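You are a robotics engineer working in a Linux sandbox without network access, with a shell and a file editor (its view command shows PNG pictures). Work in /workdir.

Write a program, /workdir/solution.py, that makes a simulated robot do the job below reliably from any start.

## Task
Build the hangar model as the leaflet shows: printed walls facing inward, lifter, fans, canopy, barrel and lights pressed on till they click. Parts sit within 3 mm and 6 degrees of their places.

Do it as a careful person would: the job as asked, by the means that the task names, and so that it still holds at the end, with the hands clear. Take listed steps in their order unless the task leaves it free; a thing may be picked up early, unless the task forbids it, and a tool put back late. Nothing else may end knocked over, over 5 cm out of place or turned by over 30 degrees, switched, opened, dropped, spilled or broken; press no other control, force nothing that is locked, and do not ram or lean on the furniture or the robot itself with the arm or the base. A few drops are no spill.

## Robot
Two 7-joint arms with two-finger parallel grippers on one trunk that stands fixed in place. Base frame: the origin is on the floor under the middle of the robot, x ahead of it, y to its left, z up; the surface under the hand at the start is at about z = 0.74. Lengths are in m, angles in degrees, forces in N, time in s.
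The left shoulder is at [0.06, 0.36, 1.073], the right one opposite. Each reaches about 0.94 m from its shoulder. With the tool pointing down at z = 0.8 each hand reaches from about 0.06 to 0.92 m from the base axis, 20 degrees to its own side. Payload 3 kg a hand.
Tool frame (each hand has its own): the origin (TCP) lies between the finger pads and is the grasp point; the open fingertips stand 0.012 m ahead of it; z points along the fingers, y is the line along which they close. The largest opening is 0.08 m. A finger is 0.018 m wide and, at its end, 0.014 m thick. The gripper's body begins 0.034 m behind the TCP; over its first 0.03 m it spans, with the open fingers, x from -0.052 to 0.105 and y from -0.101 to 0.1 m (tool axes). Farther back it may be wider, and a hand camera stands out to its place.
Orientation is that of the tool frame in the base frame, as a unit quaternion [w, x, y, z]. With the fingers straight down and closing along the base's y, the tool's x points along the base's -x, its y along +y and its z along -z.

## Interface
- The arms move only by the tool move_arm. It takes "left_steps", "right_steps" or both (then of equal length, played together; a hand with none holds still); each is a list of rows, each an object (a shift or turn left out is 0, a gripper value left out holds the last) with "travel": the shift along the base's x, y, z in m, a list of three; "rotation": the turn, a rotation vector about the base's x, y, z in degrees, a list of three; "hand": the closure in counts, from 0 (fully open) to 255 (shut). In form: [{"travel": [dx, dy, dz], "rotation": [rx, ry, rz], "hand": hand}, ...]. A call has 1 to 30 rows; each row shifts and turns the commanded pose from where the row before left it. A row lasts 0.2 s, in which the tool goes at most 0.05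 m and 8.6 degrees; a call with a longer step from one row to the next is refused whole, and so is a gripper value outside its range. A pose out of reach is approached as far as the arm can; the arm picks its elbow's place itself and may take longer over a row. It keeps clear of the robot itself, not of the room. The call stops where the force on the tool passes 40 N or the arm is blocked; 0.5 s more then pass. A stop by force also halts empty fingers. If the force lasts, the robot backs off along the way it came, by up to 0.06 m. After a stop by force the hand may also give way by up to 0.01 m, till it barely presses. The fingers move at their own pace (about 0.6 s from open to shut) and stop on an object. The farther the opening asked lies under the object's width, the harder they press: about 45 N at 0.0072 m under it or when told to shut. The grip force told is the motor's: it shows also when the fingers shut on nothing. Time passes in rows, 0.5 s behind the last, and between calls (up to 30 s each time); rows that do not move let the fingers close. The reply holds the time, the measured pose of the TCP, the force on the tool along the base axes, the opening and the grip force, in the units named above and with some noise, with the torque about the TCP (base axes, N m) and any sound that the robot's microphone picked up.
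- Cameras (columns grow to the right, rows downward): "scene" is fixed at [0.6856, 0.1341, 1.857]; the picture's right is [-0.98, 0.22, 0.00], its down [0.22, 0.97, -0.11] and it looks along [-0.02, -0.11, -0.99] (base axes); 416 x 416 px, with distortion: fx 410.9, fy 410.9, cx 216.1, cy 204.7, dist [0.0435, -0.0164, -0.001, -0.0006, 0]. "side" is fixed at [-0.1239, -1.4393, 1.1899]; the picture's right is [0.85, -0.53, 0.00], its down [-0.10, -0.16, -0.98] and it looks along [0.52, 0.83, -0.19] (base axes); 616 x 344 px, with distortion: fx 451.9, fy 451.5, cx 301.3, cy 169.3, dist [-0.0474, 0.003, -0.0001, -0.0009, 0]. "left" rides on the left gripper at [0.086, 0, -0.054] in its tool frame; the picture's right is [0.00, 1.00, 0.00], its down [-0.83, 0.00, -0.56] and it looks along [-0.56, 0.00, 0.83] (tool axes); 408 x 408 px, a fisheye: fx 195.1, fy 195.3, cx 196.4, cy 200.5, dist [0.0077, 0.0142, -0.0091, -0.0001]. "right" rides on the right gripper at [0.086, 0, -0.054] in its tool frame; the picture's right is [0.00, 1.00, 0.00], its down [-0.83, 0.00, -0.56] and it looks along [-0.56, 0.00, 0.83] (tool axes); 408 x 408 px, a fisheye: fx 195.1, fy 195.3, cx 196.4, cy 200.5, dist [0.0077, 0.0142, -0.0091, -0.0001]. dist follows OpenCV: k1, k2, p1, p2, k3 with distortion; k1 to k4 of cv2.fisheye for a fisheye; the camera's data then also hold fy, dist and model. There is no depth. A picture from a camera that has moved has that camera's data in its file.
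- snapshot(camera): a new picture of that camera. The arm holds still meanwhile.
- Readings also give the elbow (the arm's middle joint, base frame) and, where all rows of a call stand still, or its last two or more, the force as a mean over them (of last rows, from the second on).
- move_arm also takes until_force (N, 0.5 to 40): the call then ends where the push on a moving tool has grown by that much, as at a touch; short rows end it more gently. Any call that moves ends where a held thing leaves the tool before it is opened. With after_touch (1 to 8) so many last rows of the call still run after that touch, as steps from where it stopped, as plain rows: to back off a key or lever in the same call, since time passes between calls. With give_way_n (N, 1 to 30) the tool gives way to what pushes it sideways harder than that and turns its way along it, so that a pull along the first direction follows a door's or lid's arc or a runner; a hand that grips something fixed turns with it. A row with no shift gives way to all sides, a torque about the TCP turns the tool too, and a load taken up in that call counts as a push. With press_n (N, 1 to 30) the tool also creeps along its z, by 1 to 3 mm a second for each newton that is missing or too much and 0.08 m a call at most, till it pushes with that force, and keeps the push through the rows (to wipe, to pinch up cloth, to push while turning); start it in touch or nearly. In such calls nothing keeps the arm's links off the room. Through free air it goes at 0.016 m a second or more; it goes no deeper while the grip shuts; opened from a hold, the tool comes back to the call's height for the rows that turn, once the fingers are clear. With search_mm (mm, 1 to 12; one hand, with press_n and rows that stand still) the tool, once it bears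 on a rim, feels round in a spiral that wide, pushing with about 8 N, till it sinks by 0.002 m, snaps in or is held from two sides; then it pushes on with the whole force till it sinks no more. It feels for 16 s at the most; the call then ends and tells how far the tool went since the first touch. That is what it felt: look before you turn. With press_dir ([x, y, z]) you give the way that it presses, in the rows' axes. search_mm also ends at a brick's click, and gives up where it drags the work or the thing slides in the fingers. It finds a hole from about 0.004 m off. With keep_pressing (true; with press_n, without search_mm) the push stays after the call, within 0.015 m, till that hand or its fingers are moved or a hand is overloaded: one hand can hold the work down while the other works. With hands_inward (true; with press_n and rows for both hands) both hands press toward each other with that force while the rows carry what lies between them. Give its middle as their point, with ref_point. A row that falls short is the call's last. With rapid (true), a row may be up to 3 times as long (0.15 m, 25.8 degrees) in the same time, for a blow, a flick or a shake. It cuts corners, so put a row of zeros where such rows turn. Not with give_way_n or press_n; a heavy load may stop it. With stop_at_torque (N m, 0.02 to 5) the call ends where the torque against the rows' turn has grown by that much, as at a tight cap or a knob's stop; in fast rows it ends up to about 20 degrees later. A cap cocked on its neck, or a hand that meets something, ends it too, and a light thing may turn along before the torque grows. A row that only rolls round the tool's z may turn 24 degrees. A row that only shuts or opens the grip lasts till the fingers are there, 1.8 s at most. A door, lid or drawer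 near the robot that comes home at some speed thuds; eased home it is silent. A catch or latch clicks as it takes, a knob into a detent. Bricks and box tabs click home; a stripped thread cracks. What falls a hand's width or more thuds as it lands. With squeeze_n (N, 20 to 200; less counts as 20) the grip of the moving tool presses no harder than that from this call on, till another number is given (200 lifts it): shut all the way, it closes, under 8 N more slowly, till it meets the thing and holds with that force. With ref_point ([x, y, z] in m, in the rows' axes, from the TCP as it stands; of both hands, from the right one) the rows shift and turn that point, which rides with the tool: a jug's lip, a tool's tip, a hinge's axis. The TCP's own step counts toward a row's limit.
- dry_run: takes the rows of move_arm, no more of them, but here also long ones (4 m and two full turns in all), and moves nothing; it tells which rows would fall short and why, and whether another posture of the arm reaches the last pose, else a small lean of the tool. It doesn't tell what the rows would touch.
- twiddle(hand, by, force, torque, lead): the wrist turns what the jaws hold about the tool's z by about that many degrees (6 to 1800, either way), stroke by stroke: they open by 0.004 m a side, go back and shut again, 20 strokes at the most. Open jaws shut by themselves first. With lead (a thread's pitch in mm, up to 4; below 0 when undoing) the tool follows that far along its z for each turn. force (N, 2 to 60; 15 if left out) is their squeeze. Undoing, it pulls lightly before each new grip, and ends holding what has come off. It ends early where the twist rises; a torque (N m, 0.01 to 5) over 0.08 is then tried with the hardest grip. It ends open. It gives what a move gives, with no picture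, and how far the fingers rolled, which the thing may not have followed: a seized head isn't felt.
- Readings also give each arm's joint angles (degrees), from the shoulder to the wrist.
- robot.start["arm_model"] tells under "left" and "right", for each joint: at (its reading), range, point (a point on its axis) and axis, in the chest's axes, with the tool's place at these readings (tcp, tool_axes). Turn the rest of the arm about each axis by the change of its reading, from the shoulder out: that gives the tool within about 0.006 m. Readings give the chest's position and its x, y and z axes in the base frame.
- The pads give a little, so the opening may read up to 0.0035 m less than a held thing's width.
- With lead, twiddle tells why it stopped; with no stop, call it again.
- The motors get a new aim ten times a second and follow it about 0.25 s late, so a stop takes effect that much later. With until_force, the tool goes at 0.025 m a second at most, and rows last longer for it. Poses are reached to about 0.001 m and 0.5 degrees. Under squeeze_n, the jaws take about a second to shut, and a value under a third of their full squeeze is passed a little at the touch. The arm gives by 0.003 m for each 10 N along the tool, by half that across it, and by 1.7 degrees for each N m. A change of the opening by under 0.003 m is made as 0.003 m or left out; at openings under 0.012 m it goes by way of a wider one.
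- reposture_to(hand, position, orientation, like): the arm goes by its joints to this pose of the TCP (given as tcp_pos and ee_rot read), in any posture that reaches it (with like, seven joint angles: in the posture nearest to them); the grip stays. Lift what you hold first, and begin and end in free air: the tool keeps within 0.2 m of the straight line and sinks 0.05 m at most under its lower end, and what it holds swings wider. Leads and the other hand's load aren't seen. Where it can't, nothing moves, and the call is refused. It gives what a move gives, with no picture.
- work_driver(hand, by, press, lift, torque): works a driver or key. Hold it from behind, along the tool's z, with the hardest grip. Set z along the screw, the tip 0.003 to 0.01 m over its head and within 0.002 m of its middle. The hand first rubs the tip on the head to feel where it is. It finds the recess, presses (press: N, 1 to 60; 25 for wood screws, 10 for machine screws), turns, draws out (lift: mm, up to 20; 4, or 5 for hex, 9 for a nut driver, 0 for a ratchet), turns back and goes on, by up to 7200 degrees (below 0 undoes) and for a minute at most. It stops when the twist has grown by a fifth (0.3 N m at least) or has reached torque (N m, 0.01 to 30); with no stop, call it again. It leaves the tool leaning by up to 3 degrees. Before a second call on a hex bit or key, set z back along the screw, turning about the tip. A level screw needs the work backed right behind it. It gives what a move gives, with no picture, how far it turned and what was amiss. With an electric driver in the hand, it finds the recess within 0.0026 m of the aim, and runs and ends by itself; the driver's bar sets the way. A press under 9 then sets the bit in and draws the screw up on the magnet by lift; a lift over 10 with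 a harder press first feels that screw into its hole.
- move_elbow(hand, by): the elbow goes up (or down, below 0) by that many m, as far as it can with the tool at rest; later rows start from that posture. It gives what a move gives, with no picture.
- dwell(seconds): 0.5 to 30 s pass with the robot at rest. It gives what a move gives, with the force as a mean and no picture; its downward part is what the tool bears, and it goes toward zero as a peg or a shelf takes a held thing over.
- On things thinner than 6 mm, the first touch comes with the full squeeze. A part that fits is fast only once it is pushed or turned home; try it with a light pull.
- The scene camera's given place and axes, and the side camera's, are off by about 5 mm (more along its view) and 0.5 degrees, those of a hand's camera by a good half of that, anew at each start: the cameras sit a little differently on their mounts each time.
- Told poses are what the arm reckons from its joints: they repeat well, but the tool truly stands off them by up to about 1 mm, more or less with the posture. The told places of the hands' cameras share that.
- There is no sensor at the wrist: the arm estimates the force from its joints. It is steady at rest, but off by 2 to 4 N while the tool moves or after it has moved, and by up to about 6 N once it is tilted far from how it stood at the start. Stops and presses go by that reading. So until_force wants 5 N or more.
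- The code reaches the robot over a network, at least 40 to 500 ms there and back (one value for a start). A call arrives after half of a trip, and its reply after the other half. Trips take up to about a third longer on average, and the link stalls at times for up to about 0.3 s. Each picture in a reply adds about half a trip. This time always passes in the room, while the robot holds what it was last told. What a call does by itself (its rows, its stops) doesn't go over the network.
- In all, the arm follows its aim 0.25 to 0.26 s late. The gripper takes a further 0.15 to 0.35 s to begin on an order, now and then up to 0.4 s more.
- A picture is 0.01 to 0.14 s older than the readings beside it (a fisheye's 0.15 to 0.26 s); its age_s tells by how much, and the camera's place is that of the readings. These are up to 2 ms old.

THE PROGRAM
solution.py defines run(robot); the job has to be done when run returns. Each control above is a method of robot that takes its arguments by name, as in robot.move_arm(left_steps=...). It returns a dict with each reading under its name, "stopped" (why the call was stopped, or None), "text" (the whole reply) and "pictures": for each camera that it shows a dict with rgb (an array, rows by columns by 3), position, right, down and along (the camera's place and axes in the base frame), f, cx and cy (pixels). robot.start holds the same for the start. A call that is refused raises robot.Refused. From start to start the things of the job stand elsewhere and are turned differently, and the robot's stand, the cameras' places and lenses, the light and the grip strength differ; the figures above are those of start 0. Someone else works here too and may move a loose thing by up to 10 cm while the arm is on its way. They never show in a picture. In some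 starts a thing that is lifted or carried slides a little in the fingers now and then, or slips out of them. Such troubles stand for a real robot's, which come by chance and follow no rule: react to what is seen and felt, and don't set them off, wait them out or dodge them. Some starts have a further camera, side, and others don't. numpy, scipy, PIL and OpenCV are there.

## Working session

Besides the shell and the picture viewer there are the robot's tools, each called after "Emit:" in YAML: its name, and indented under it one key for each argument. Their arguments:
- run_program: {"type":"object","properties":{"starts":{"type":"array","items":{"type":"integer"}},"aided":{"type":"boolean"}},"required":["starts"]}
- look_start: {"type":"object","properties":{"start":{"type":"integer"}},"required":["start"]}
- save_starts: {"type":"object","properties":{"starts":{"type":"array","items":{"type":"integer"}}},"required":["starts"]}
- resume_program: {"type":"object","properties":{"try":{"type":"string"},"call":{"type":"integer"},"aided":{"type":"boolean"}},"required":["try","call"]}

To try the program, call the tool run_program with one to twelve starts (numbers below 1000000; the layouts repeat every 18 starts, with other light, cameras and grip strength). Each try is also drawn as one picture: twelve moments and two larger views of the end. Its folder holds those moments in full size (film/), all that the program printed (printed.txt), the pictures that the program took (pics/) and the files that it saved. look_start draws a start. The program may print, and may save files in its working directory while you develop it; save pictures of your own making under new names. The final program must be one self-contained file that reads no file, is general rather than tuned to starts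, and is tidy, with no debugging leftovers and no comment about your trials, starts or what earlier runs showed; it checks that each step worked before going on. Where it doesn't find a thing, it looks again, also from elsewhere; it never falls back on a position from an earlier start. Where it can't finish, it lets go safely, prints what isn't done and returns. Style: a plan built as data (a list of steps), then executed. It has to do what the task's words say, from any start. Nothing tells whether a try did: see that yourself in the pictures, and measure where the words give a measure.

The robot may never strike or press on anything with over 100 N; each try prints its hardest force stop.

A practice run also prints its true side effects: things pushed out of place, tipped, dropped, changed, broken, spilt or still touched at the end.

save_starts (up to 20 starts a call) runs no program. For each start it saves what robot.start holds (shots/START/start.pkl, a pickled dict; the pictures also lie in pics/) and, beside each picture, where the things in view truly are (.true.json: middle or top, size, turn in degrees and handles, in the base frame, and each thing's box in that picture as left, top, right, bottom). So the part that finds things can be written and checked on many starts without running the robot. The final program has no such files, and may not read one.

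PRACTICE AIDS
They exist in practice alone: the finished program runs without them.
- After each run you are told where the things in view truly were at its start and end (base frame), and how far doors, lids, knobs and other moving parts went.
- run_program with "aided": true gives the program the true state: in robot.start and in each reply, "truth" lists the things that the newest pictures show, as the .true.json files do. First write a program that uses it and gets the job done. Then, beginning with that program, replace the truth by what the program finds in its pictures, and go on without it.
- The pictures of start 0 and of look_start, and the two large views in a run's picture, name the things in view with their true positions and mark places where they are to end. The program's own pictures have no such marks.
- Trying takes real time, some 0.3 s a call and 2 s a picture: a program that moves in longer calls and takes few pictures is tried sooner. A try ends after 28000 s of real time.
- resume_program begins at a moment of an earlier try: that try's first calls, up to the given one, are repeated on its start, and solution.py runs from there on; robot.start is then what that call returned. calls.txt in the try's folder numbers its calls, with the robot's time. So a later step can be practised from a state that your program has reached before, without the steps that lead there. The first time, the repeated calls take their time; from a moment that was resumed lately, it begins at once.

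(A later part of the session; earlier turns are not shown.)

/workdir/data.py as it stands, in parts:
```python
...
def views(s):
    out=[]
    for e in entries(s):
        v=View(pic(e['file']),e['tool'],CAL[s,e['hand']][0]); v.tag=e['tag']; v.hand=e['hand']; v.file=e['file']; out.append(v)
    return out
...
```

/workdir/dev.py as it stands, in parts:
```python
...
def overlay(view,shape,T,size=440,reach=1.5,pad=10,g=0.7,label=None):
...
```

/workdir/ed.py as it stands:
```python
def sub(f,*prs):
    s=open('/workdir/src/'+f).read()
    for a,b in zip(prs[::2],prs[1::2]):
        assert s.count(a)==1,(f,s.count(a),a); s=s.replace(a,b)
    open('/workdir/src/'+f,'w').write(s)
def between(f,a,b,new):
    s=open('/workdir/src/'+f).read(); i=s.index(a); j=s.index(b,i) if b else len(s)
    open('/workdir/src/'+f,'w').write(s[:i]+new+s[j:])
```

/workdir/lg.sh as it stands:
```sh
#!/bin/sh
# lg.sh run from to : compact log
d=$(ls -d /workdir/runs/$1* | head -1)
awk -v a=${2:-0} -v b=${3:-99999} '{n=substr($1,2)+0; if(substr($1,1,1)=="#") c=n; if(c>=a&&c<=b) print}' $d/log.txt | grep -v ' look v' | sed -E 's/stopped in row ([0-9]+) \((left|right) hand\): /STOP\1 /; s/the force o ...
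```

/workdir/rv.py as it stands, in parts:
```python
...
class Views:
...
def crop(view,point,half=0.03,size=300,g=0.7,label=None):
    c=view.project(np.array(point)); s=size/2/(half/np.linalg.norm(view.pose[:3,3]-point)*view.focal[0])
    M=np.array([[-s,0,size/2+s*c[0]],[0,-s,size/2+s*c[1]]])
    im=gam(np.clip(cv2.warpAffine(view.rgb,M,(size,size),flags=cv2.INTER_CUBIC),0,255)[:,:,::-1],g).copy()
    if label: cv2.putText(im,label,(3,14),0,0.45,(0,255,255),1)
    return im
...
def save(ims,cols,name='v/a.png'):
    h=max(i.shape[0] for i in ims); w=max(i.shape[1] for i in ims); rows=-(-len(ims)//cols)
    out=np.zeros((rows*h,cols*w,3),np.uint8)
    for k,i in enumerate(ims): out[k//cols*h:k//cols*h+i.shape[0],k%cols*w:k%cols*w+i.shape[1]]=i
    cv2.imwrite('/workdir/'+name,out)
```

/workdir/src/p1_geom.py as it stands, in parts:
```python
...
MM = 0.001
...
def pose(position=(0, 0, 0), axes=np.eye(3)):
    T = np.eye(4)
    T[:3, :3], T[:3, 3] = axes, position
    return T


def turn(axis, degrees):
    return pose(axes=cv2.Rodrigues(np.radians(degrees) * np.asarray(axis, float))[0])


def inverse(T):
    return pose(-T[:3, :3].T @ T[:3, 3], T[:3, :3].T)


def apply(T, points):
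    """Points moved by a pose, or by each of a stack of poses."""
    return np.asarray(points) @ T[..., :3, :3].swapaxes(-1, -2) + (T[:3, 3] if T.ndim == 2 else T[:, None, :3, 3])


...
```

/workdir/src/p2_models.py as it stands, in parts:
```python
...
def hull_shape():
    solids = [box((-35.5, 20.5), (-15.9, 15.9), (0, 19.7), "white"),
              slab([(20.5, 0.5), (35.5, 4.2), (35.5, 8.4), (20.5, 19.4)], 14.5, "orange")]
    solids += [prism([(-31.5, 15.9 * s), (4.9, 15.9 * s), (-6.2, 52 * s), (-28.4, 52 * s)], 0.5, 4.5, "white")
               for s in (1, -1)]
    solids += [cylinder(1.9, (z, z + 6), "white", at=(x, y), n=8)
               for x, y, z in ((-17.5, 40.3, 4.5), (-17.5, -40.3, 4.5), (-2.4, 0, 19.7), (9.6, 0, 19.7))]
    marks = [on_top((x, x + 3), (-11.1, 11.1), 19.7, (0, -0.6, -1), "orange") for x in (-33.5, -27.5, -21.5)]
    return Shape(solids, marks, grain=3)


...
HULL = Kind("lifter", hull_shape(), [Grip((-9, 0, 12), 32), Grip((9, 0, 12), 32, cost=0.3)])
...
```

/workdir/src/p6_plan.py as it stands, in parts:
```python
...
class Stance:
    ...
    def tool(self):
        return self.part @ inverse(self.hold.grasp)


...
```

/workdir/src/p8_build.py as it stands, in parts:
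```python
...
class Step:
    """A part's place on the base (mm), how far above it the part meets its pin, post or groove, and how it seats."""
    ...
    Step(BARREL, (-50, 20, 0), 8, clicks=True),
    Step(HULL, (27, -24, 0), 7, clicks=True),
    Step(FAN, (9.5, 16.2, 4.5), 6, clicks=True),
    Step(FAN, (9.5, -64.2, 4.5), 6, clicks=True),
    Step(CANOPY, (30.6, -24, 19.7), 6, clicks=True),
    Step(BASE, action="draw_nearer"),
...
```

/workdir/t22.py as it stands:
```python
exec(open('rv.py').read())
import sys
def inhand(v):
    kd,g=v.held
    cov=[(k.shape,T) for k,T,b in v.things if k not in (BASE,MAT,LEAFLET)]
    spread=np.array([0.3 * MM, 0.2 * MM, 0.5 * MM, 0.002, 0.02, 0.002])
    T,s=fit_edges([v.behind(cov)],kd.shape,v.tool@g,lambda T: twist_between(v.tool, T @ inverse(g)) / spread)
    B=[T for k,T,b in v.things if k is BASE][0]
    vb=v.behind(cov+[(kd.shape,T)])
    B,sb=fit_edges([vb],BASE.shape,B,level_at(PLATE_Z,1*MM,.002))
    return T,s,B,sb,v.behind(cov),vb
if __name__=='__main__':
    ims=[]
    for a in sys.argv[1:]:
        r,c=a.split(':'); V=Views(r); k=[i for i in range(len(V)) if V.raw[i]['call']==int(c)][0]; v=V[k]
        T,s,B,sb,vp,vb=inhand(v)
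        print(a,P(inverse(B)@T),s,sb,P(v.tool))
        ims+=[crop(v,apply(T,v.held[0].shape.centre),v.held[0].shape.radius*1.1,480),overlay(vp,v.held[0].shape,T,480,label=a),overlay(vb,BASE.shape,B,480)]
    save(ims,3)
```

View /workdir/v/a.png

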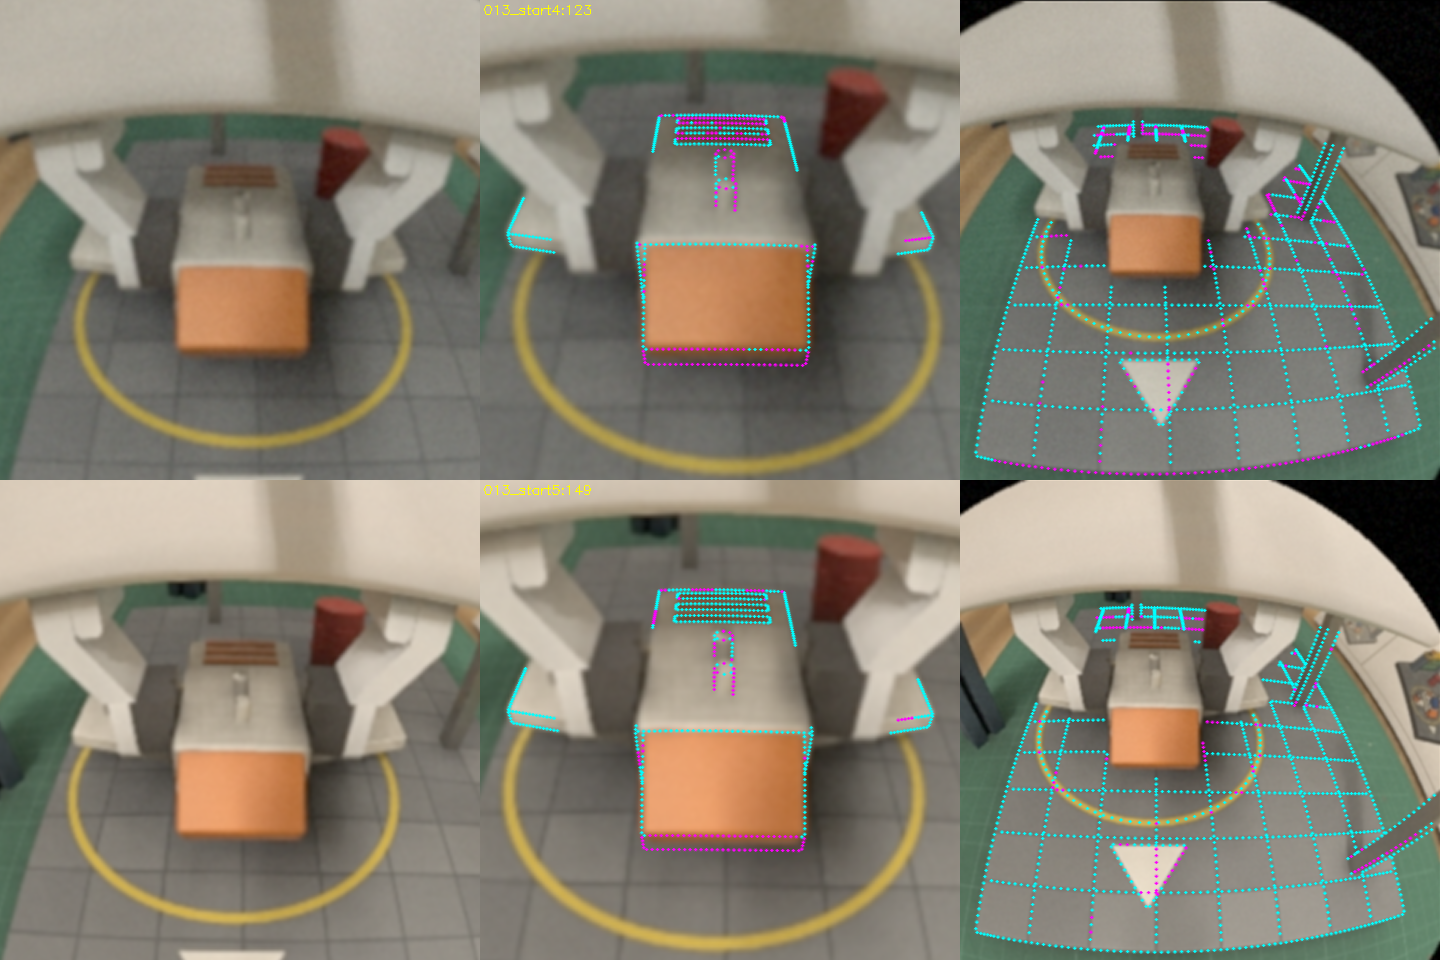

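```bash
cd /workdir && cat > t23.py <<'E'
exec(open('rv.py').read())
V=Views('013_start4'); k=[i for i in range(len(V)) if V.raw[i]['call']==123][0]
t=V[k].truth
print(type(t)); print(json.dumps(t)[:1500])
E
python3 t23.py
```

```text
<class 'list'>
[{"name": "grooved pillar", "centre": [0.737, 0.311, 0.785], "size": [0.022, 0.022, 0.07], "yaw": -24.0, "tilt": 0, "foot_top_z": [0.75, 0.82]}, {"name": "grooved pillar", "centre": [0.527, 0.303, 0.785], "size": [0.022, 0.022, 0.07], "yaw": 144.0, "tilt": 0, "foot_top_z": [0.75, 0.82]}, {"name": "grooved pillar", "centre": [0.532, 0.081, 0.785], "size": [0.022, 0.022, 0.07], "yaw": 76.0, "tilt": 0, "foot_top_z": [0.75, 0.82]}, {"name": "grooved pillar", "centre": [0.465, 0.214, 0.751], "size": [0.022, 0.022, 0.07], "yaw": 116.0, "tilt": 90, "foot_top_z": [0.74, 0.762]}, {"name": "door wall panel", "centre": [0.646, 0.235, 0.79], "size": [0.081, 0.003, 0.068], "yaw": -90.0, "tilt": 0, "foot_top_z": [0.756, 0.824]}, {"name": "pipe wall panel", "centre": [0.698, 0.235, 0.79], "size": [0.081, 0.003, 0.068], "yaw": -90.0, "tilt": 0, "foot_top_z": [0.756, 0.824]}, {"name": "window wall panel", "centre": [0.75, 0.235, 0.79], "size": [0.081, 0.003, 0.068], "yaw": -90.0, "tilt": 0, "foot_top_z": [0.756, 0.824]}, {"name": "corner rail", "centre": [0.736, -0.315, 0.755], "size": [0.212, 0.117, 0.01], "yaw": -90.0, "tilt": 0, "foot_top_z": [0.75, 0.76]}, {"name": "warning light", "centre": [0.643, -0.492, 0.748], "size": [0.017, 0.017, 0.02], "yaw": -178.0, "tilt": 90, "foot_top_z": [0.738, 0.758]}, {"name": "warning light", "centre": [0.583, -0.374, 0.76], "size": [0.017, 0.017, 0.02], "yaw": -91.0, "tilt": 0, "foot_top_z": [0.75, 0.77]}, {"name": "lifter hull", "centre": [0.637, -0.06
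```

```bash
cd /workdir && cat > t23.py <<'E'
exec(open('t22.py').read().split("if __name__")[0])
NAMES={'lifter':'lifter hull','canopy':'canopy','fan':'fan','barrel':'barrel','pillar':'pillar','rail':'rail','light':'light','window wall':'window','door wall':'door wall','pipe wall':'pipe wall'}
def true_of(v,kd,near):
    c=[t for t in v.truth or [] if NAMES[kd.name] in t['name']]
    return min(c,key=lambda t:np.linalg.norm(np.array(t['centre'])-near)) if c else None
if __name__=='__main__':
  for r in sys.argv[1:]:
    V=Views(r); res={}
    for k in range(len(V)):
        if V.raw[k]['tag']!='sight': continue
        v=V[k]; kd=v.held[0]
        T,s,B,sb,_,_=inhand(v)
        c=apply(T,kd.shape.centre); t=true_of(v,kd,c); tb=[t for t in v.truth if 'base' in t['name']]
        if not t or not tb: continue
        c0=apply(v.tool@v.held[1],kd.shape.centre)
        eb=(B[:3,3]-tb[0]['centre'])*(1,1,0)+Z*(B[2,3]-.766)
        R=v.tool[:3,:3]
        res.setdefault(kd.name,[]).append(np.r_[(c-t['centre'])@R/MM,eb@R/MM,s])
    print(r)
    for k,a in res.items(): a=np.array(a); print('  %-8s'%k,len(a),'part',np.mean(a,0)[:3].round(1),'base',np.mean(a,0)[3:6].round(1),'diff',np.mean(a[:,:2]-a[:,3:5],0).round(1),'sh %.2f'%a[:,6].mean())
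E
python3 t23.py 013_start4 013_start5 013_start11 013_start14 013_start17 013_start8 013_start10 013_start3; python3 - <<'E'
exec(open('/workdir/rv.py').read())
V=Views('013_start4'); k=[i for i in range(len(V)) if V.raw[i]['call']==123][0]
for t in V[k].truth:
    if any(n in t['name'] for n in ('hull','canopy','fan','base','barrel')): print(t)
E
```

```text
013_start4
  barrel   2 part [0.1 0.  0.1] base [0.4 0.2 0.1] diff [-0.3 -0.2] sh 0.73
  lifter   22 part [0.5 0.3 0.3] base [0.4 0.1 0.3] diff [0.1 0.2] sh 0.51
  fan      6 part [-0.3  0.2  0.3] base [0.1 0.6 0. ] diff [-0.4 -0.4] sh 0.40
  canopy   2 part [-0.2  0.1  0.4] base [0.1 0.6 0.3] diff [-0.3 -0.5] sh 0.71
013_start5
  barrel   2 part [-1.4 -0.1  1. ] base [-0.1 -0.1 -0.2] diff [-1.4  0. ] sh 0.70
  lifter   7 part [-0.5  0.5  0.7] base [-0.5  0.3  0.3] diff [-0.1  0.2] sh 0.62
  fan      10 part [ 0.5 -0.2 -0.3] base [-0.3  0.2  0.1] diff [ 0.8 -0.4] sh 0.38
013_start11
  barrel   2 part [ 1.  -0.1 -0.4] base [-0.1 -0.3 -0.3] diff [1.1 0.2] sh 0.86
  lifter   2 part [0.4 0.2 0.6] base [0.4 0.  0.5] diff [0.  0.1] sh 0.62
  fan      4 part [-0.1  0.4 -0.4] base [ 0.3  0.9 -0.3] diff [-0.4 -0.5] sh 0.41
  canopy   2 part [-1.   0.4  0.3] base [-0.4  0.  -0.1] diff [-0.6  0.3] sh 0.83
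013_start14
  barrel   2 part [-0.5  0.7  0.9] base [-0.2  0.6 -0. ] diff [-0.3  0.1] sh 0.92
  lifter   2 part [-0.2  0.4  0.7] base [-0.2  0.2  0.4] diff [0.1 0.3] sh 0.61
  fan      4 part [-0.2  0.2  0.2] base [-0.   0.3 -0.1] diff [-0.2 -0.1] sh 0.51
  canopy   6 part [-1.2  0.1  0.5] base [-0.3  0.3 -0.1] diff [-0.8 -0.2] sh 0.86
013_start17
  barrel   2 part [-1.1  1.1  0.4] base [-1.   0.7 -0.1] diff [-0.1  0.4] sh 0.82
  lifter   3 part [-1.6  0.9  0.1] base [-1.4  0.6  0. ] diff [-0.2  0.2] sh 0.64
  fan      4 part [-0.1  0.  -0.1] base [ 0.1 -0.2  0.1] diff [-0.3  0.2] sh 0.53
  canopy   2 part [-0.5  0.8  0. ] base [-0.6  0.5  0.3] diff [0.2 0.3] sh 0.70
013_start8
  barrel   12 part [-1.8  0.1  0.1] base [-0.4  0.2 -0.4] diff [-1.4 -0.1] sh 0.81
013_start10
  barrel   4 part [-1.4  0.2  0.7] base [-0.5  0.5 -0. ] diff [-1.  -0.4] sh 0.71
013_start3
  barrel   19 part [-1.1  0.1  0.5] base [0.1 0.2 0.1] diff [-1.1 -0.1] sh 0.69
{'name': 'lifter hull', 'centre': [0.637, -0.066, 0.792], 'size': [0.071, 0.104, 0.026], 'yaw': -90.0, 'tilt': 1, 'foot_top_z': [0.778, 0.806]}
{'name': 'cockpit canopy', 'centre': [0.627, -0.277, 0.757], 'size': [0.026, 0.02, 0.014], 'yaw': -163.0, 'tilt': 0, 'foot_top_z': [0.75, 0.764]}
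{'name': 'fuel barrel', 'centre': [0.683, 0.01, 0.781], 'size': [0.022, 0.022, 0.03], 'yaw': -6.0, 'tilt': 0, 'foot_top_z': [0.766, 0.796]}
{'name': 'lift fan', 'centre': [0.569, -0.456, 0.75], 'size': [0.021, 0.021, 0.013], 'yaw': -13.0, 'tilt': 85, 'foot_top_z': [0.736, 0.764]}
{'name': 'lift fan', 'centre': [0.633, -0.211, 0.756], 'size': [0.021, 0.021, 0.013], 'yaw': 84.0, 'tilt': 0, 'foot_top_z': [0.75, 0.763]}
{'name': 'hangar base', 'centre': [0.663, -0.04, 0.802], 'size': [0.24, 0.17, 0.105], 'yaw': -90.0, 'tilt': 0, 'foot_top_z': [0.75, 0.855]}
```

```bash
cd /workdir && python3 - <<'E'
exec(open('/workdir/rv.py').read())
for r in ('013_start4','013_start5','013_start11','013_start14','013_start17','012*'):
    V=Views(r); acc={}
    for d in V.raw:
        tr=d['truth'] or []; b=[t for t in tr if 'base' in t['name']]
        if not b: continue
        b=b[0]; B=pose(b['centre'])@turn(Z,b['yaw'])
        for t in tr:
            if t is b: continue
            L=apply(inverse(B),t['centre'])/MM
            z={'lifter hull':.779,'cockpit canopy':.793,'lift fan':.777,'fuel barrel':.781}.get(t['name'])
            if z and abs(t['centre'][2]-z)<.0015 and abs(L[0])<100 and abs(L[1])<80:
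                acc.setdefault(t['name']+('+' if L[1]>0 else '-'),set()).add((*L[:2].round(1).tolist(),t['centre'][2]))
    print(r)
    for k,a in acc.items(): print('   ',k,sorted(a))
E
```

```text
013_start4
    fuel barrel+ [(-51.0, 19.0, 0.781), (-50.0, 20.0, 0.781)]
    lifter hull- [(27.0, -25.0, 0.78), (27.0, -24.0, 0.779), (27.0, -23.0, 0.78), (28.0, -23.0, 0.78)]
    lift fan+ [(9.0, 17.0, 0.778), (10.0, 18.0, 0.778)]
    lift fan- [(10.0, -66.0, 0.778), (10.0, -65.0, 0.778)]
    cockpit canopy- [(31.0, -24.0, 0.793)]
013_start5
    fuel barrel+ [(-51.0, 19.0, 0.782), (-51.0, 20.0, 0.782), (-50.0, 20.0, 0.782)]
    lifter hull- [(27.0, -23.0, 0.78), (28.0, -24.0, 0.78)]
    lift fan+ [(9.0, 17.0, 0.778), (9.0, 18.0, 0.778)]
013_start11
    fuel barrel+ [(-51.0, 20.0, 0.781), (-50.0, 20.0, 0.781)]
    lift fan+ [(10.0, 17.0, 0.778)]
    lifter hull- [(28.0, -24.0, 0.779), (28.0, -24.0, 0.78)]
    lift fan- [(10.0, -65.0, 0.778)]
    cockpit canopy- [(33.0, -24.0, 0.793)]
013_start14
    fuel barrel+ [(-50.3, 19.1, 0.781), (-50.0, 20.0, 0.781)]
    lifter hull- [(27.0, -24.0, 0.779), (27.4, -23.5, 0.779)]
    lift fan+ [(8.7, 17.2, 0.778), (9.0, 17.0, 0.778), (10.0, 17.0, 0.778)]
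    lift fan- [(9.0, -65.0, 0.778), (10.0, -65.0, 0.778), (10.1, -64.8, 0.778)]
    cockpit canopy- [(31.4, -23.5, 0.793)]
013_start17
    fuel barrel+ [(-51.0, 20.0, 0.781), (-50.0, 20.0, 0.781)]
    lifter hull- [(27.0, -24.0, 0.779), (28.0, -24.0, 0.779)]
    lift fan+ [(10.0, 17.0, 0.778)]
    lift fan- [(10.0, -65.0, 0.778)]
    cockpit canopy- [(31.0, -24.0, 0.793)]
012*
    lifter hull- [(28.0, -24.0, 0.779)]
    cockpit canopy- [(32.0, -25.0, 0.793), (32.0, -24.0, 0.793)]
    fuel barrel+ [(-50.0, 20.0, 0.781)]
    lift fan- [(10.0, -65.0, 0.778)]
    lift fan+ [(10.0, 17.0, 0.778)]
```

```bash
cd /workdir && python3 - <<'E'
from ed import *
sub('p8_build.py','Step(HULL, (27, -24, 0), 7,','Step(HULL, (27.5, -24, 0), 6,','(9.5, 16.2, 4.5)','(10, 17, 5)','(9.5, -64.2, 4.5)','(10, -65, 5)','(30.6, -24, 19.7)','(31.5, -24, 20)')
sub('p2_models.py','((-17.5, 40.3, 4.5), (-17.5, -40.3, 4.5), (-2.4, 0, 19.7), (9.6, 0, 19.7))','((-17.5, 41, 4.5), (-17.5, -41, 4.5), (-2, 0, 19.7), (10, 0, 19.7))')
E
./lg.sh 013_start4 429 434; python3 t22.py 013_start4:434 013_start5:250 013_start14:258
```

```text
#429 . r 6 [ 0. 0. 25.] -> [ 633.3 -210.9 790.3] F [-1.2, -1.1, 0.4] op19.7 
#429 fit fan(9.5, 16.2, 4.5) right(680.4 -48.8 785.6 y0.1 t0.0) c1.4 op36
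#430 . r 30 [ 45.98 161.71 22.85] -> [679.1 -48.2 813. ] F [-1.0, -1.0, 0.4] op19.7 
#431 . r 1 [ 0. 0. -1.19] uf=12 -> [679.1 -48.5 812.3] F [-1.7, -0.7, 0.8] op19.7 
#432 fit sight_load fan (679.2 -48.1 797.1 y179.7 t2.4) [-0.10 0.00 0.05 | -0.00 1.02 -0.00] 0.38
#432 fit sight_load fan (679.1 -48.1 794.0 y179.8 t1.6) [-0.02 -0.00 -0.07 | -0.00 -0.10 0.00] 0.13
#432 fit sight_load fan (679.2 -48.1 790.8 y179.8 t1.8) [-0.12 -0.03 -0.24 | -0.00 0.16 0.00] 0.09
#432 fit sight_load fan (678.9 -48.2 788.4 y179.8 t1.6) [0.14 0.01 0.32 | 0.00 -0.17 -0.00] 0.14
#432 fit sight base (662.4 -41.1 766.2 y-89.7 t0.1) [1.75 -1.78 0.53 | -0.08 -0.08 0.17] 0.51
#433 . r 5 [ -1.55 -1.68 -14.54] -> [677.8 -50.2 797.3] F [-0.4, -0.6, 0.7] op19.7 
#434 fit sight_load fan (677.4 -49.9 782.9 y-179.8 t1.4) [0.24 -0.03 0.75 | 0.00 -0.32 -0.00] 0.23
#434 fit sight_load fan (677.0 -49.9 780.7 y-179.8 t1.4) [0.63 -0.05 1.58 | -0.00 -0.48 -0.00] 0.23
#434 fit sight_load fan (677.7 -49.9 776.0 y-179.8 t1.8) [-0.09 -0.01 -0.17 | -0.00 0.19 0.00] 0.09
#434 fit sight_load fan (677.6 -49.9 773.2 y-179.8 t1.6) [0.01 0.02 0.07 | 0.00 0.02 -0.00] 0.10
#434 TROUBLE the fan has shifted in the fingers
#434 free_hands
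013_start4:434 (8.9 15.1 17.2 y-90.1 t1.4) 0.2330211396011847 0.5084379309559122 (677.8 -50.2 797.3 y0.2 t178.4)Traceback (most recent call last):
  File "/workdir/t22.py", line 15, in <module>
    r,c=a.split(':'); V=Views(r); k=[i for i in range(len(V)) if V.raw[i]['call']==int(c)][0]; v=V[k]
                                    ~~~~~~~~~~~~~~~~~~~~~~~~~~~~~~~~~~~~~~~~~~~~~~~~~~~~~~^^^
IndexError: list index out of range
```

View /workdir/v/a.png

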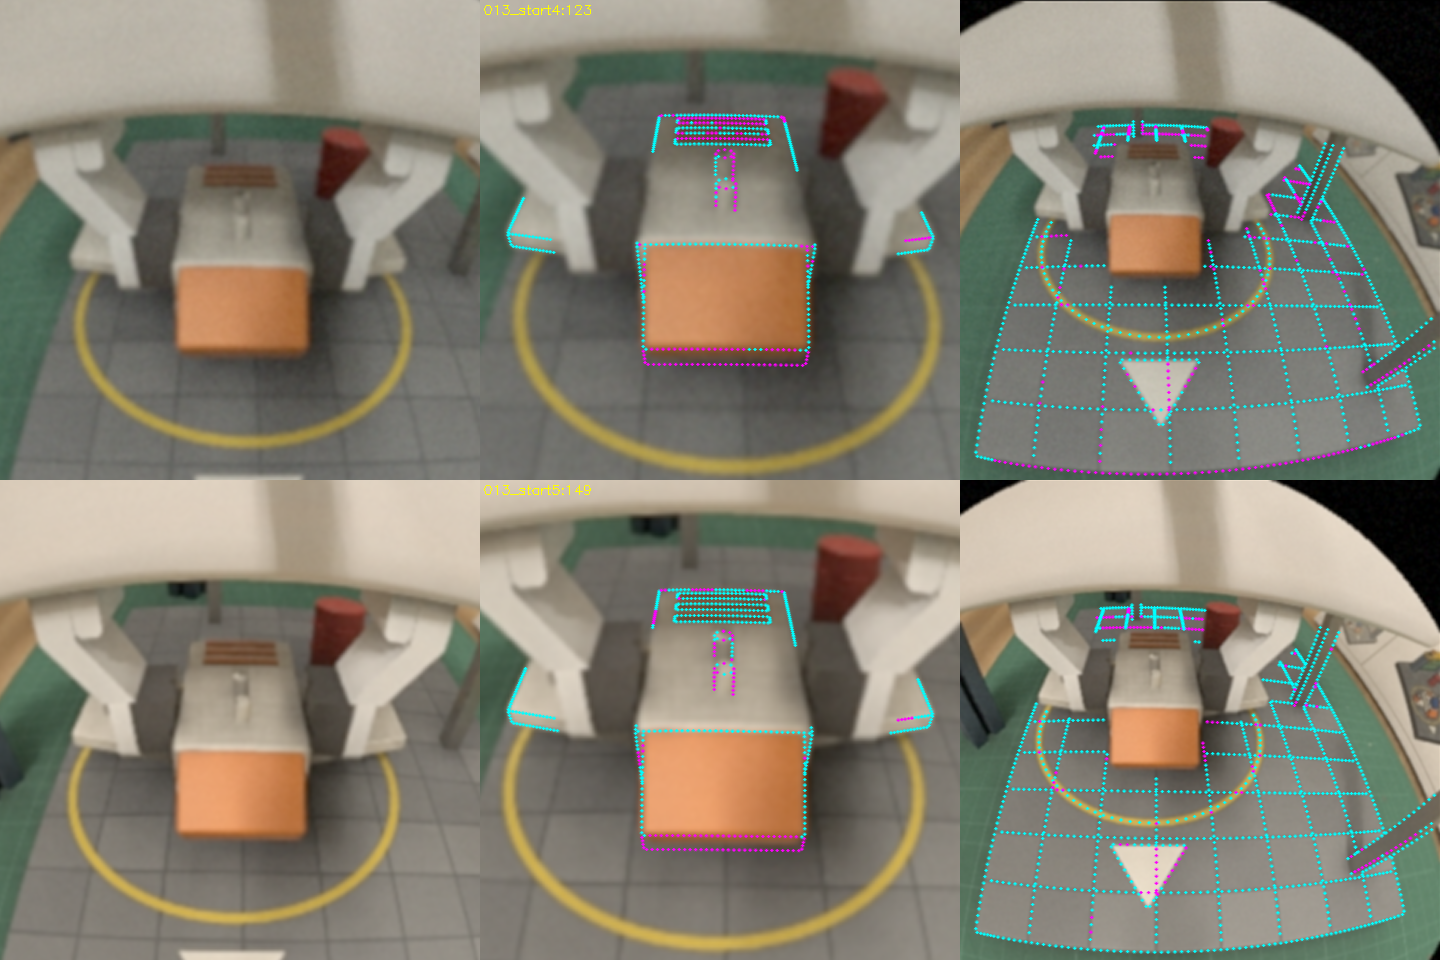

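```bash
cd /workdir && cat > t24.py <<'E'
exec(open('t22.py').read().split("if __name__")[0])
ims=[]
for r,name,n in (('013_start4','fan',1),('013_start5','fan',1),('013_start11','fan',3),('013_start14','canopy',1),('013_start17','canopy',1),('013_start8','barrel',1)):
    V=Views(r); ks=[i for i in range(len(V)) if V.raw[i]['tag']=='sight' and V.raw[i]['held'][0].name==name]; v=V[ks[n]]
    T,s,B,sb,vp,vb=inhand(v)
    ims+=[crop(v,apply(T,v.held[0].shape.centre),0.022,360),overlay(vp,v.held[0].shape,T,360,label=r+' %.2f'%s)]
save(ims,4)
E
python3 t24.py
```

```text
(no output)
```

View /workdir/v/a.png

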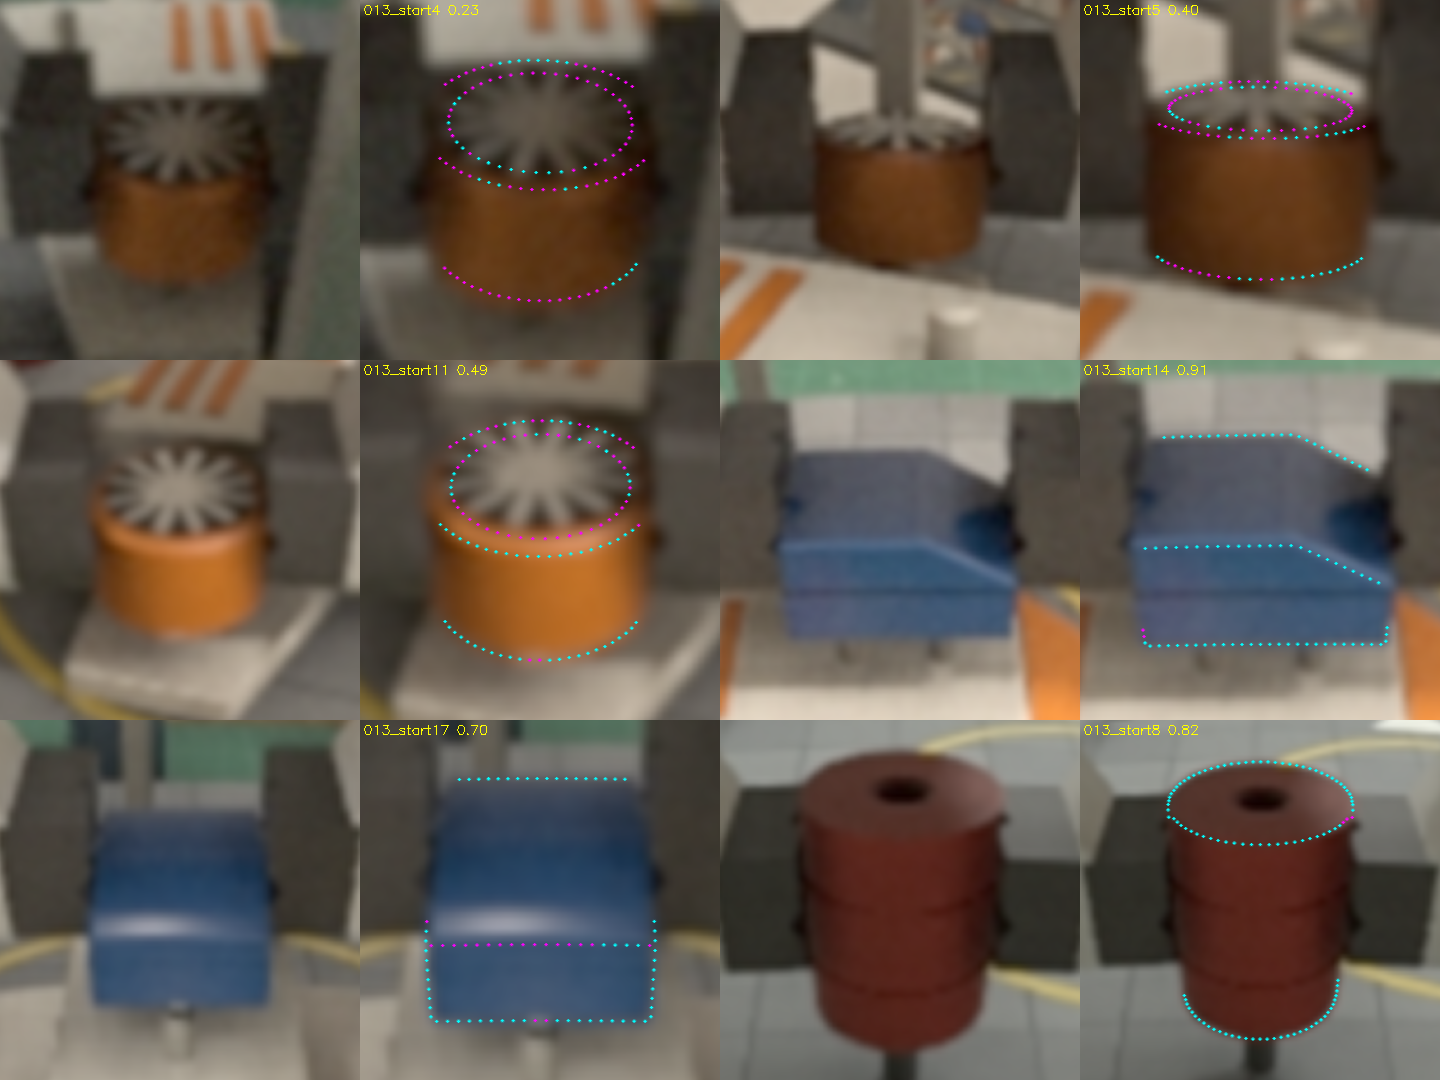

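```bash
cd /workdir && cat > t25.py <<'E'
# real slides: truth vs believed grasp at first in-hand view after each pick
exec(open('t23.py').read().split("if __name__=='__main__':\n")[0])
for r in sys.argv[1:]:
  for d in sorted(glob.glob('runs/'+r)):
    if not os.path.exists(d+'/views.pkl'): continue
    V=Views(os.path.basename(d)); out=[]
    for k in range(1,len(V)):
        if not V.raw[k]['held'] or V.raw[k-1]['held']: continue
        v=V[k]; kd=v.held[0]; T=v.tool@v.held[1]
        c=apply(T,kd.shape.centre); t=true_of(v,kd,c)
        if not t: continue
        e=(t['centre']-c)/MM; dt=t['tilt']-np.degrees(np.arccos(np.clip(T[2,2],-1,1)))
        out.append('%s#%d %s %.0f'%(kd.name[:3],v.call,e.round(1),dt) if np.abs(e).max()>1.8 or 3<abs(dt)<177 else '.')
    print(d[5:],' '.join(out))
E
python3 t25.py '009*' '010*' '011*' '012*' '013*'
```

```text
009_start1 .
010_start1 . . .
011_start1 . . . .
012_start1 . . . . . . .
013_start10 bar#89 [0.9 0.1 1.3] 160 .
013_start11 . . . . . .
013_start13 . .
013_start14 bar#62 [0.1 0.1 2.1] -0 . . . fan#180 [ 2.1  0.4 -0. ] -4 fan#202 [0.8 0.5 0.2] -4 . . .
013_start17 . . lif#117 [ 0.4 -1.6 -1.7] 4 . . . .
013_start3 . . . . bar#411 [2.  0.1 0.4] 180
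013_start4 . . . . . . . . . fan#497 [ 0.1  0.  -0.9] -5 . .
013_start5 . . . . . . . . .
013_start8 bar#63 [0.9 1.  0.7] 140 . bar#240 [-0.1  0.6 -0.1] 160 . .
```

```bash
cd /workdir && ./lg.sh 013_start13 97 110 | cut -c1-150; ./lg.sh 013_start5 299 309 | grep -v sight_load | cut -c1-150; cat > t26.py <<'E'
exec(open('rv.py').read())
V=Views('013_start13'); k=[i for i in range(len(V)) if V.raw[i]['call']==109][0]
v=V[k]; T=[T for kd,T,b in v.things if kd is HULL][0]
print([t for t in v.truth if 'hull' in t['name']])
save([overlay(V[j],HULL.shape,T,400) for j in range(k-3,k+1)],4)
E
python3 t26.py
```

```text
#97 . r 4 [0. 0. 0.] hand=0 -> [ 389.9 -339.7 1004.5] F [-0.8, 1.5, -1.3] op79.7 
#98 . l 24 [-392.54 280.56 167.5 ] -> [ 391.1 339.8 1001.8] F [-1.9, -1.2, 0.6] op37.8 
#99 . r 26 [ 237.41 223.98 -154.02] -> [ 626.6 -115.9 850.6] F [-1.1, 0.9, -1.0] op79.7 
#101 . r 11 [ 43.91 -155.88 0. ] -> [ 671. -271.8 849.9] F [0.1, 1.7, -0.1] op79.7 
#103 . r 9 [26.84 91.78 0. ] -> [ 697.3 -179.6 850.1] F [-0.8, 0.7, -0.6] op79.7 
#104 locate lifter(620.6 -201.7 751.5 y3.0 t14.1) [v33 v34 v35] 0.04
#104 = True 0.6s
#104 plan lifter(619.4 -201.1 751.8 y3.2 t15.9) (739.4 -16.8 766.0 y-90.0 t0.0) next_transfer
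#106 = T3.6 right(624.1 -200.7 771.8 y3.2 t5.9) c1.1 op48 > right(739.4 -26.8 783.9 y-90.0 t10.0) c1.5 op48 True 0.1s
#106 pick lifter(619.4 -201.1 751.8 y3.2 t15.9) right(624.1 -200.7 771.8 y3.2 t5.9) c1.1 op48
#107 . r 4 [0. 0. 0.] hand=102 -> [ 697.2 -179.6 850.2] F [-0.8, 0.7, -0.6] op47.7 
#108 . r 30 [-74.2 -20.75 -37.17] -> [ 622.7 -199.1 812.7] F [-0.8, 2.0, -0.9] op47.7 
#109 fit resting_pose lifter (620.5 -202.0 751.8 y4.5 t16.0) [1.01 -0.88 -0.30 | 0.17 -0.12 1.19] 0.33
#109 TROUBLE the lifter isn't where it was
#109 free_hands
#109 look_at_base
#110 . r 30 [-224.22 -133.33 191.19] -> [ 399.7 -333.5 1003.9] F [-0.2, 0.6, -0.8] op47.7 
#299 . r 6 [ 0. 0. 25.] -> [ 706.3 -212. 791.4] F [-0.8, 0.2, -1.1] op19.9 
#299 fit fan(9.5, 16.2, 4.5) right(777.2 0.3 787.2 y-165.0 t19.9) c1.6 op36
#300 . r 14 [ 71. 210.42 50.23] -> [777. -0.9 842.1] F [-1.0, 1.5, -0.4] op19.9 
#301 . r 6 [ 0. 0. -27.48] uf=12 -> [777.3 -1.3 814.6] F [-0.7, 1.9, 1.7] op19.9 
#302 fit sight base (764.2 11.4 766.0 y-89.9 t0.1) [-0.71 -0.20 0.19 | -0.03 -0.03 0.02] 0.66
#303 . r 6 [ -0.14 0.69 -15.38] -> [777.7 -0.1 801.5] F [-0.9, 0.7, 5.5] op19.9 
#304 fit sight base (764.2 11.3 766.1 y-89.8 t0.1) [0.11 -0.01 0.11 | 0.03 0.06 0.14] 0.65
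#305 . r 3 [-0.08 1.09 -4. ] -> [777.7 0.1 801.4] F [-3.2, -1.2, 12.1] op19.9 
#306 . r 3 [-0.11 0.66 -4.91] -> [778.2 0.4 801.1] F [-4.8, -3.3, 19.8] op19.9 
#307 . r 3 [-0.43 0.38 -5.33] -> [778.8 0.8 800.2] F [-7.3, -5.5, 27.1] op19.9 
#308 . r 3 [-0.85 0.14 -5.15] -> [778.8 0.8 798.7] F [-2.9, -4.3, 30.8] op19.9 
#308 TROUBLE the right arm: it fell short
#308 free_hands
#309 . r 9 [ 0. 0. 55.64] -> [775.6 2.1 834.8] F [-0.6, -0.5, -2.1] op19.9 
#309 TROUBLE the right arm: it fell short
#309 free_hands
[{'name': 'lifter hull', 'centre': [0.619, -0.202, 0.763], 'size': [0.071, 0.104, 0.026], 'yaw': 3.0, 'tilt': 0, 'foot_top_z': [0.75, 0.776]}]
```

View /workdir/v/a.png

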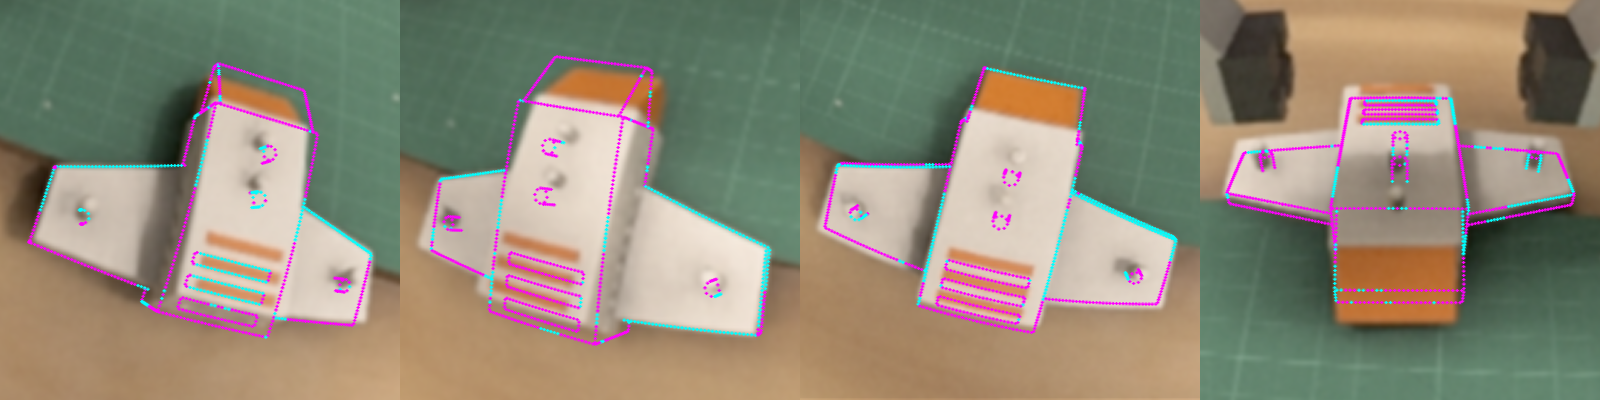

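```bash
cd /workdir; python3 - <<'E'
exec(open('/workdir/rv.py').read())
for r in ('013_start4','013_start5','013_start11','013_start14','013_start17'):
    V=Views(r); last=None; out=[]
    for d in V.raw:
        for t in d['truth'] or []:
            if 'hull' in t['name'] and .777<t['centre'][2]<.783:
                s=(t['centre'],t['yaw'],t['tilt'],t['foot_top_z'])
                if s!=last: out.append('   #%d %s'%(d['call'],s))
                last=s
    print(r); print('\n'.join(out))
E
./lg.sh 013_start11 120 137 | grep -v sight | cut -c1-140; ./lg.sh 013_start5 218 228 | grep -v sight | cut -c1-140;  grep -h snap runs/01[012]*/log.txt | cut -c1-110
```

```text
013_start4
   #153 ([0.533, -0.253, 0.782], -132.0, 1, [0.768, 0.796])
   #316 ([0.529, -0.256, 0.782], -131.0, 1, [0.769, 0.796])
   #412 ([0.639, -0.068, 0.78], -90.0, 3, [0.765, 0.795])
   #465 ([0.639, -0.068, 0.78], -90.0, 3, [0.765, 0.796])
   #477 ([0.639, -0.067, 0.78], -90.0, 1, [0.766, 0.795])
   #531 ([0.638, -0.067, 0.78], -90.0, 1, [0.766, 0.794])
   #562 ([0.639, -0.067, 0.779], -90.0, 0, [0.766, 0.792])
013_start5
   #178 ([0.629, -0.247, 0.782], 18.0, 1, [0.768, 0.796])
   #229 ([0.74, -0.017, 0.78], -90.0, 3, [0.765, 0.795])
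   #261 ([0.741, -0.016, 0.78], -90.0, 1, [0.766, 0.795])
   #350 ([0.741, -0.016, 0.78], -90.0, 1, [0.766, 0.794])
013_start11
   #136 ([0.64, -0.068, 0.781], -90.0, 4, [0.765, 0.796])
   #172 ([0.64, -0.067, 0.781], -90.0, 2, [0.766, 0.795])
   #205 ([0.64, -0.067, 0.78], -90.0, 2, [0.766, 0.795])
   #224 ([0.64, -0.067, 0.78], -90.0, 1, [0.766, 0.795])
   #237 ([0.641, -0.067, 0.779], -90.0, 1, [0.766, 0.793])
013_start14
   #128 ([0.639, -0.117, 0.779], -90.0, 1, [0.766, 0.793])
   #160 ([0.639, -0.117, 0.779], -90.0, 0, [0.766, 0.792])
   #283 ([0.638, -0.117, 0.779], -90.0, 0, [0.766, 0.792])
   #296 ([0.637, -0.118, 0.779], -90.0, 0, [0.766, 0.792])
   #336 ([0.637, -0.118, 0.779], -91.0, 0, [0.766, 0.792])
013_start17
   #136 ([0.639, -0.017, 0.779], -90.0, 1, [0.766, 0.793])
   #202 ([0.639, -0.016, 0.779], -90.0, 0, [0.766, 0.793])
   #260 ([0.639, -0.017, 0.779], -90.0, 0, [0.766, 0.792])
#121 . l 3 [-0.04 0.7 -2.26] -> [639.2 -75.7 802.4] F [-1.4, -0.7, 0.5] op31.1 
#122 . l 3 [-0.03 0.56 -1.26] -> [639.4 -74.8 801.4] F [-1.1, 0.7, 0.6] op31.1 
#123 . l 3 [-0.15 -0.06 -0.96] -> [639.5 -74.8 799.9] F [-0.9, 0.2, 0.2] op31.1 
#124 . l 3 [-0.21 -0.06 -0.16] -> [639.5 -74.8 799.8] F [-0.6, -0.2, -0.1] op31.1 
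#125 . l 3 [-0.21 -0.06 -0.66] -> [638.6 -74.7 799.6] F [0.2, -0.7, -0.6] op31.1 
#126 . l 17 [ 0. 0. -16.95] uf=8 -> [638.8 -74.9 796.2] F [-0.6, -0.3, 2.6] op31.1 STOP7 force
#127 . l 10 [0. 0. 0.] press_n=10 search_mm=3  -> [639.3 -75.7 793.8] F [-1.3, 1.2, 2.4] op31.1 STOP10 sank
#128 . l 12 [ 0. 0. -11.15] uf=8 -> [639.3 -75.7 793.8] F [-0.3, 0.2, 1.6] op31.1 STOP6 force
#129 . l 30 [ 0. 0. -29.03] uf=30 -> [639.6 -76.6 791.2] F [0.0, -0.9, 2.4] op31.1 STOP18 force
#129 let_go left 0.048
#130 . l 4 [0. 0. 0.] hand=102 -> [640.1 -75.7 790.4] F [1.0, -0.3, 1.1] op47.9 
#131 . l 7 [ 0. 0. 48.] -> [639.5 -75.7 838.8] F [0.7, 0.2, -0.1] op47.9 
#131 press_home left
#132 . l 4 [0. 0. 0.] hand=255 -> [639.5 -75.7 838.7] F [0.7, 0.1, 0.0] op0.0 
#133 . l 29 [ 0. 0. -70.] uf=35 -> [640.7 -76.2 804.5] F [-0.9, 1.4, 5.5] op0.0 STOP23 force
#134 . l 6 [ 0. 0. 34.7] -> [640.5 -76.4 838.3] F [0.8, 0.6, -1.2] op0.0 
#135 . l 4 [0. 0. 0.] hand=102 -> [640.5 -76.4 838.2] F [0.9, 0.7, -1.4] op47.9 
#136 shows lifter(639.2 -66.7 765.3 y-89.9 t0.0) [v40]
#136 fit shows lifter (639.7 -67.4 765.8 y-90.0 t0.0) [0.74 0.48 0.54 | -0.02 0.04 -0.13] 0.35
#136 = True 0.0s
#136 STEP 2 fan(9.5, 16.2, 4.5) clock 295
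#136 study fan(582.6 -435.3 750.0 y-6.6 t0.0)
#137 . r 4 [0. 0. 0.] hand=0 -> [ 389.7 -337.7 1001.5] F [0.2, -2.5, 1.0] op80.1 
#218 . r 3 [-0.32 0.03 -0.09] -> [740. -28.2 801. ] F [0.4, 0.5, -1.2] op31.1 
#219 . r 3 [-0.32 0.03 -0.89] -> [739. -28.4 800.8] F [0.9, 0.1, -1.3] op31.1 
#220 . r 3 [ 0.28 0.15 -1.29] -> [739.1 -28.3 799.2] F [1.8, 0.0, -0.5] op31.1 
#221 . r 17 [ 0. 0. -16.18] uf=8 -> [739.5 -28.2 796. ] F [1.3, 0.9, 0.6] op31.1 STOP8 force
#222 . r 30 [ 0. 0. -29.03] uf=30 -> [739.9 -28.5 790.9] F [-0.3, 1.0, 4.2] op31.1 STOP22 force
#222 let_go right 0.048
#223 . r 4 [0. 0. 0.] hand=102 -> [739.4 -27.9 789.7] F [0.6, 1.0, 0.7] op48.1 
#224 . r 7 [ 0. 0. 48.] -> [739.4 -28.2 837.9] F [1.0, 0.6, -2.1] op48.1 
#224 press_home right
#225 . r 4 [0. 0. 0.] hand=255 -> [739.4 -28.1 837.8] F [1.5, 0.2, -1.4] op0.0 
#226 . r 29 [ 0. 0. -70.] uf=35 -> [740.1 -28.2 804.6] F [0.4, -0.7, 4.3] op0.0 STOP22 force
#227 . r 6 [ 0. 0. 34.3] -> [739.2 -27.6 838.3] F [-0.6, 0.5, -2.8] op0.0 
#228 . r 4 [0. 0. 0.] hand=101 -> [739.2 -27.5 838.2] F [-0.4, 0.5, -2.9] op48.3 
#57   . r move 21 [  0.   0. -20.] until_force=30 -> [ 638.6 -125.5  788. ] F [0.2, -3.9, 1.2] op31.2 snap sto
#92   . r move 10 [0. 0. 0.] press_n=10 search_mm=3 press_dir=[0, 0, -1] -> [ 675.1 -100.4  791.9] F [-1.1, -2
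#152   . r move 10 [0. 0. 0.] press_n=10 search_mm=3 press_dir=[0, 0, -1] -> [ 597.8 -100.   789.7] F [1.5, -0
#318   . r move 21 [  0.   0. -20.] until_force=30 -> [ 638.2 -121.1  803.9] F [-1.1, -0.1, 2.7] op19.4 snap s
#632   . r move 21 [  0.   0. -20.] until_force=30 -> [ 722.6 -183.3  861.8] F [-0.8, 0.2, 4.3] op15.6 snap st
#665   . r move 21 [  0.   0. -20.] until_force=30 -> [627.8   7.1 861.2] F [-8.0, -7.4, 26.0] op15.8 snap 
```

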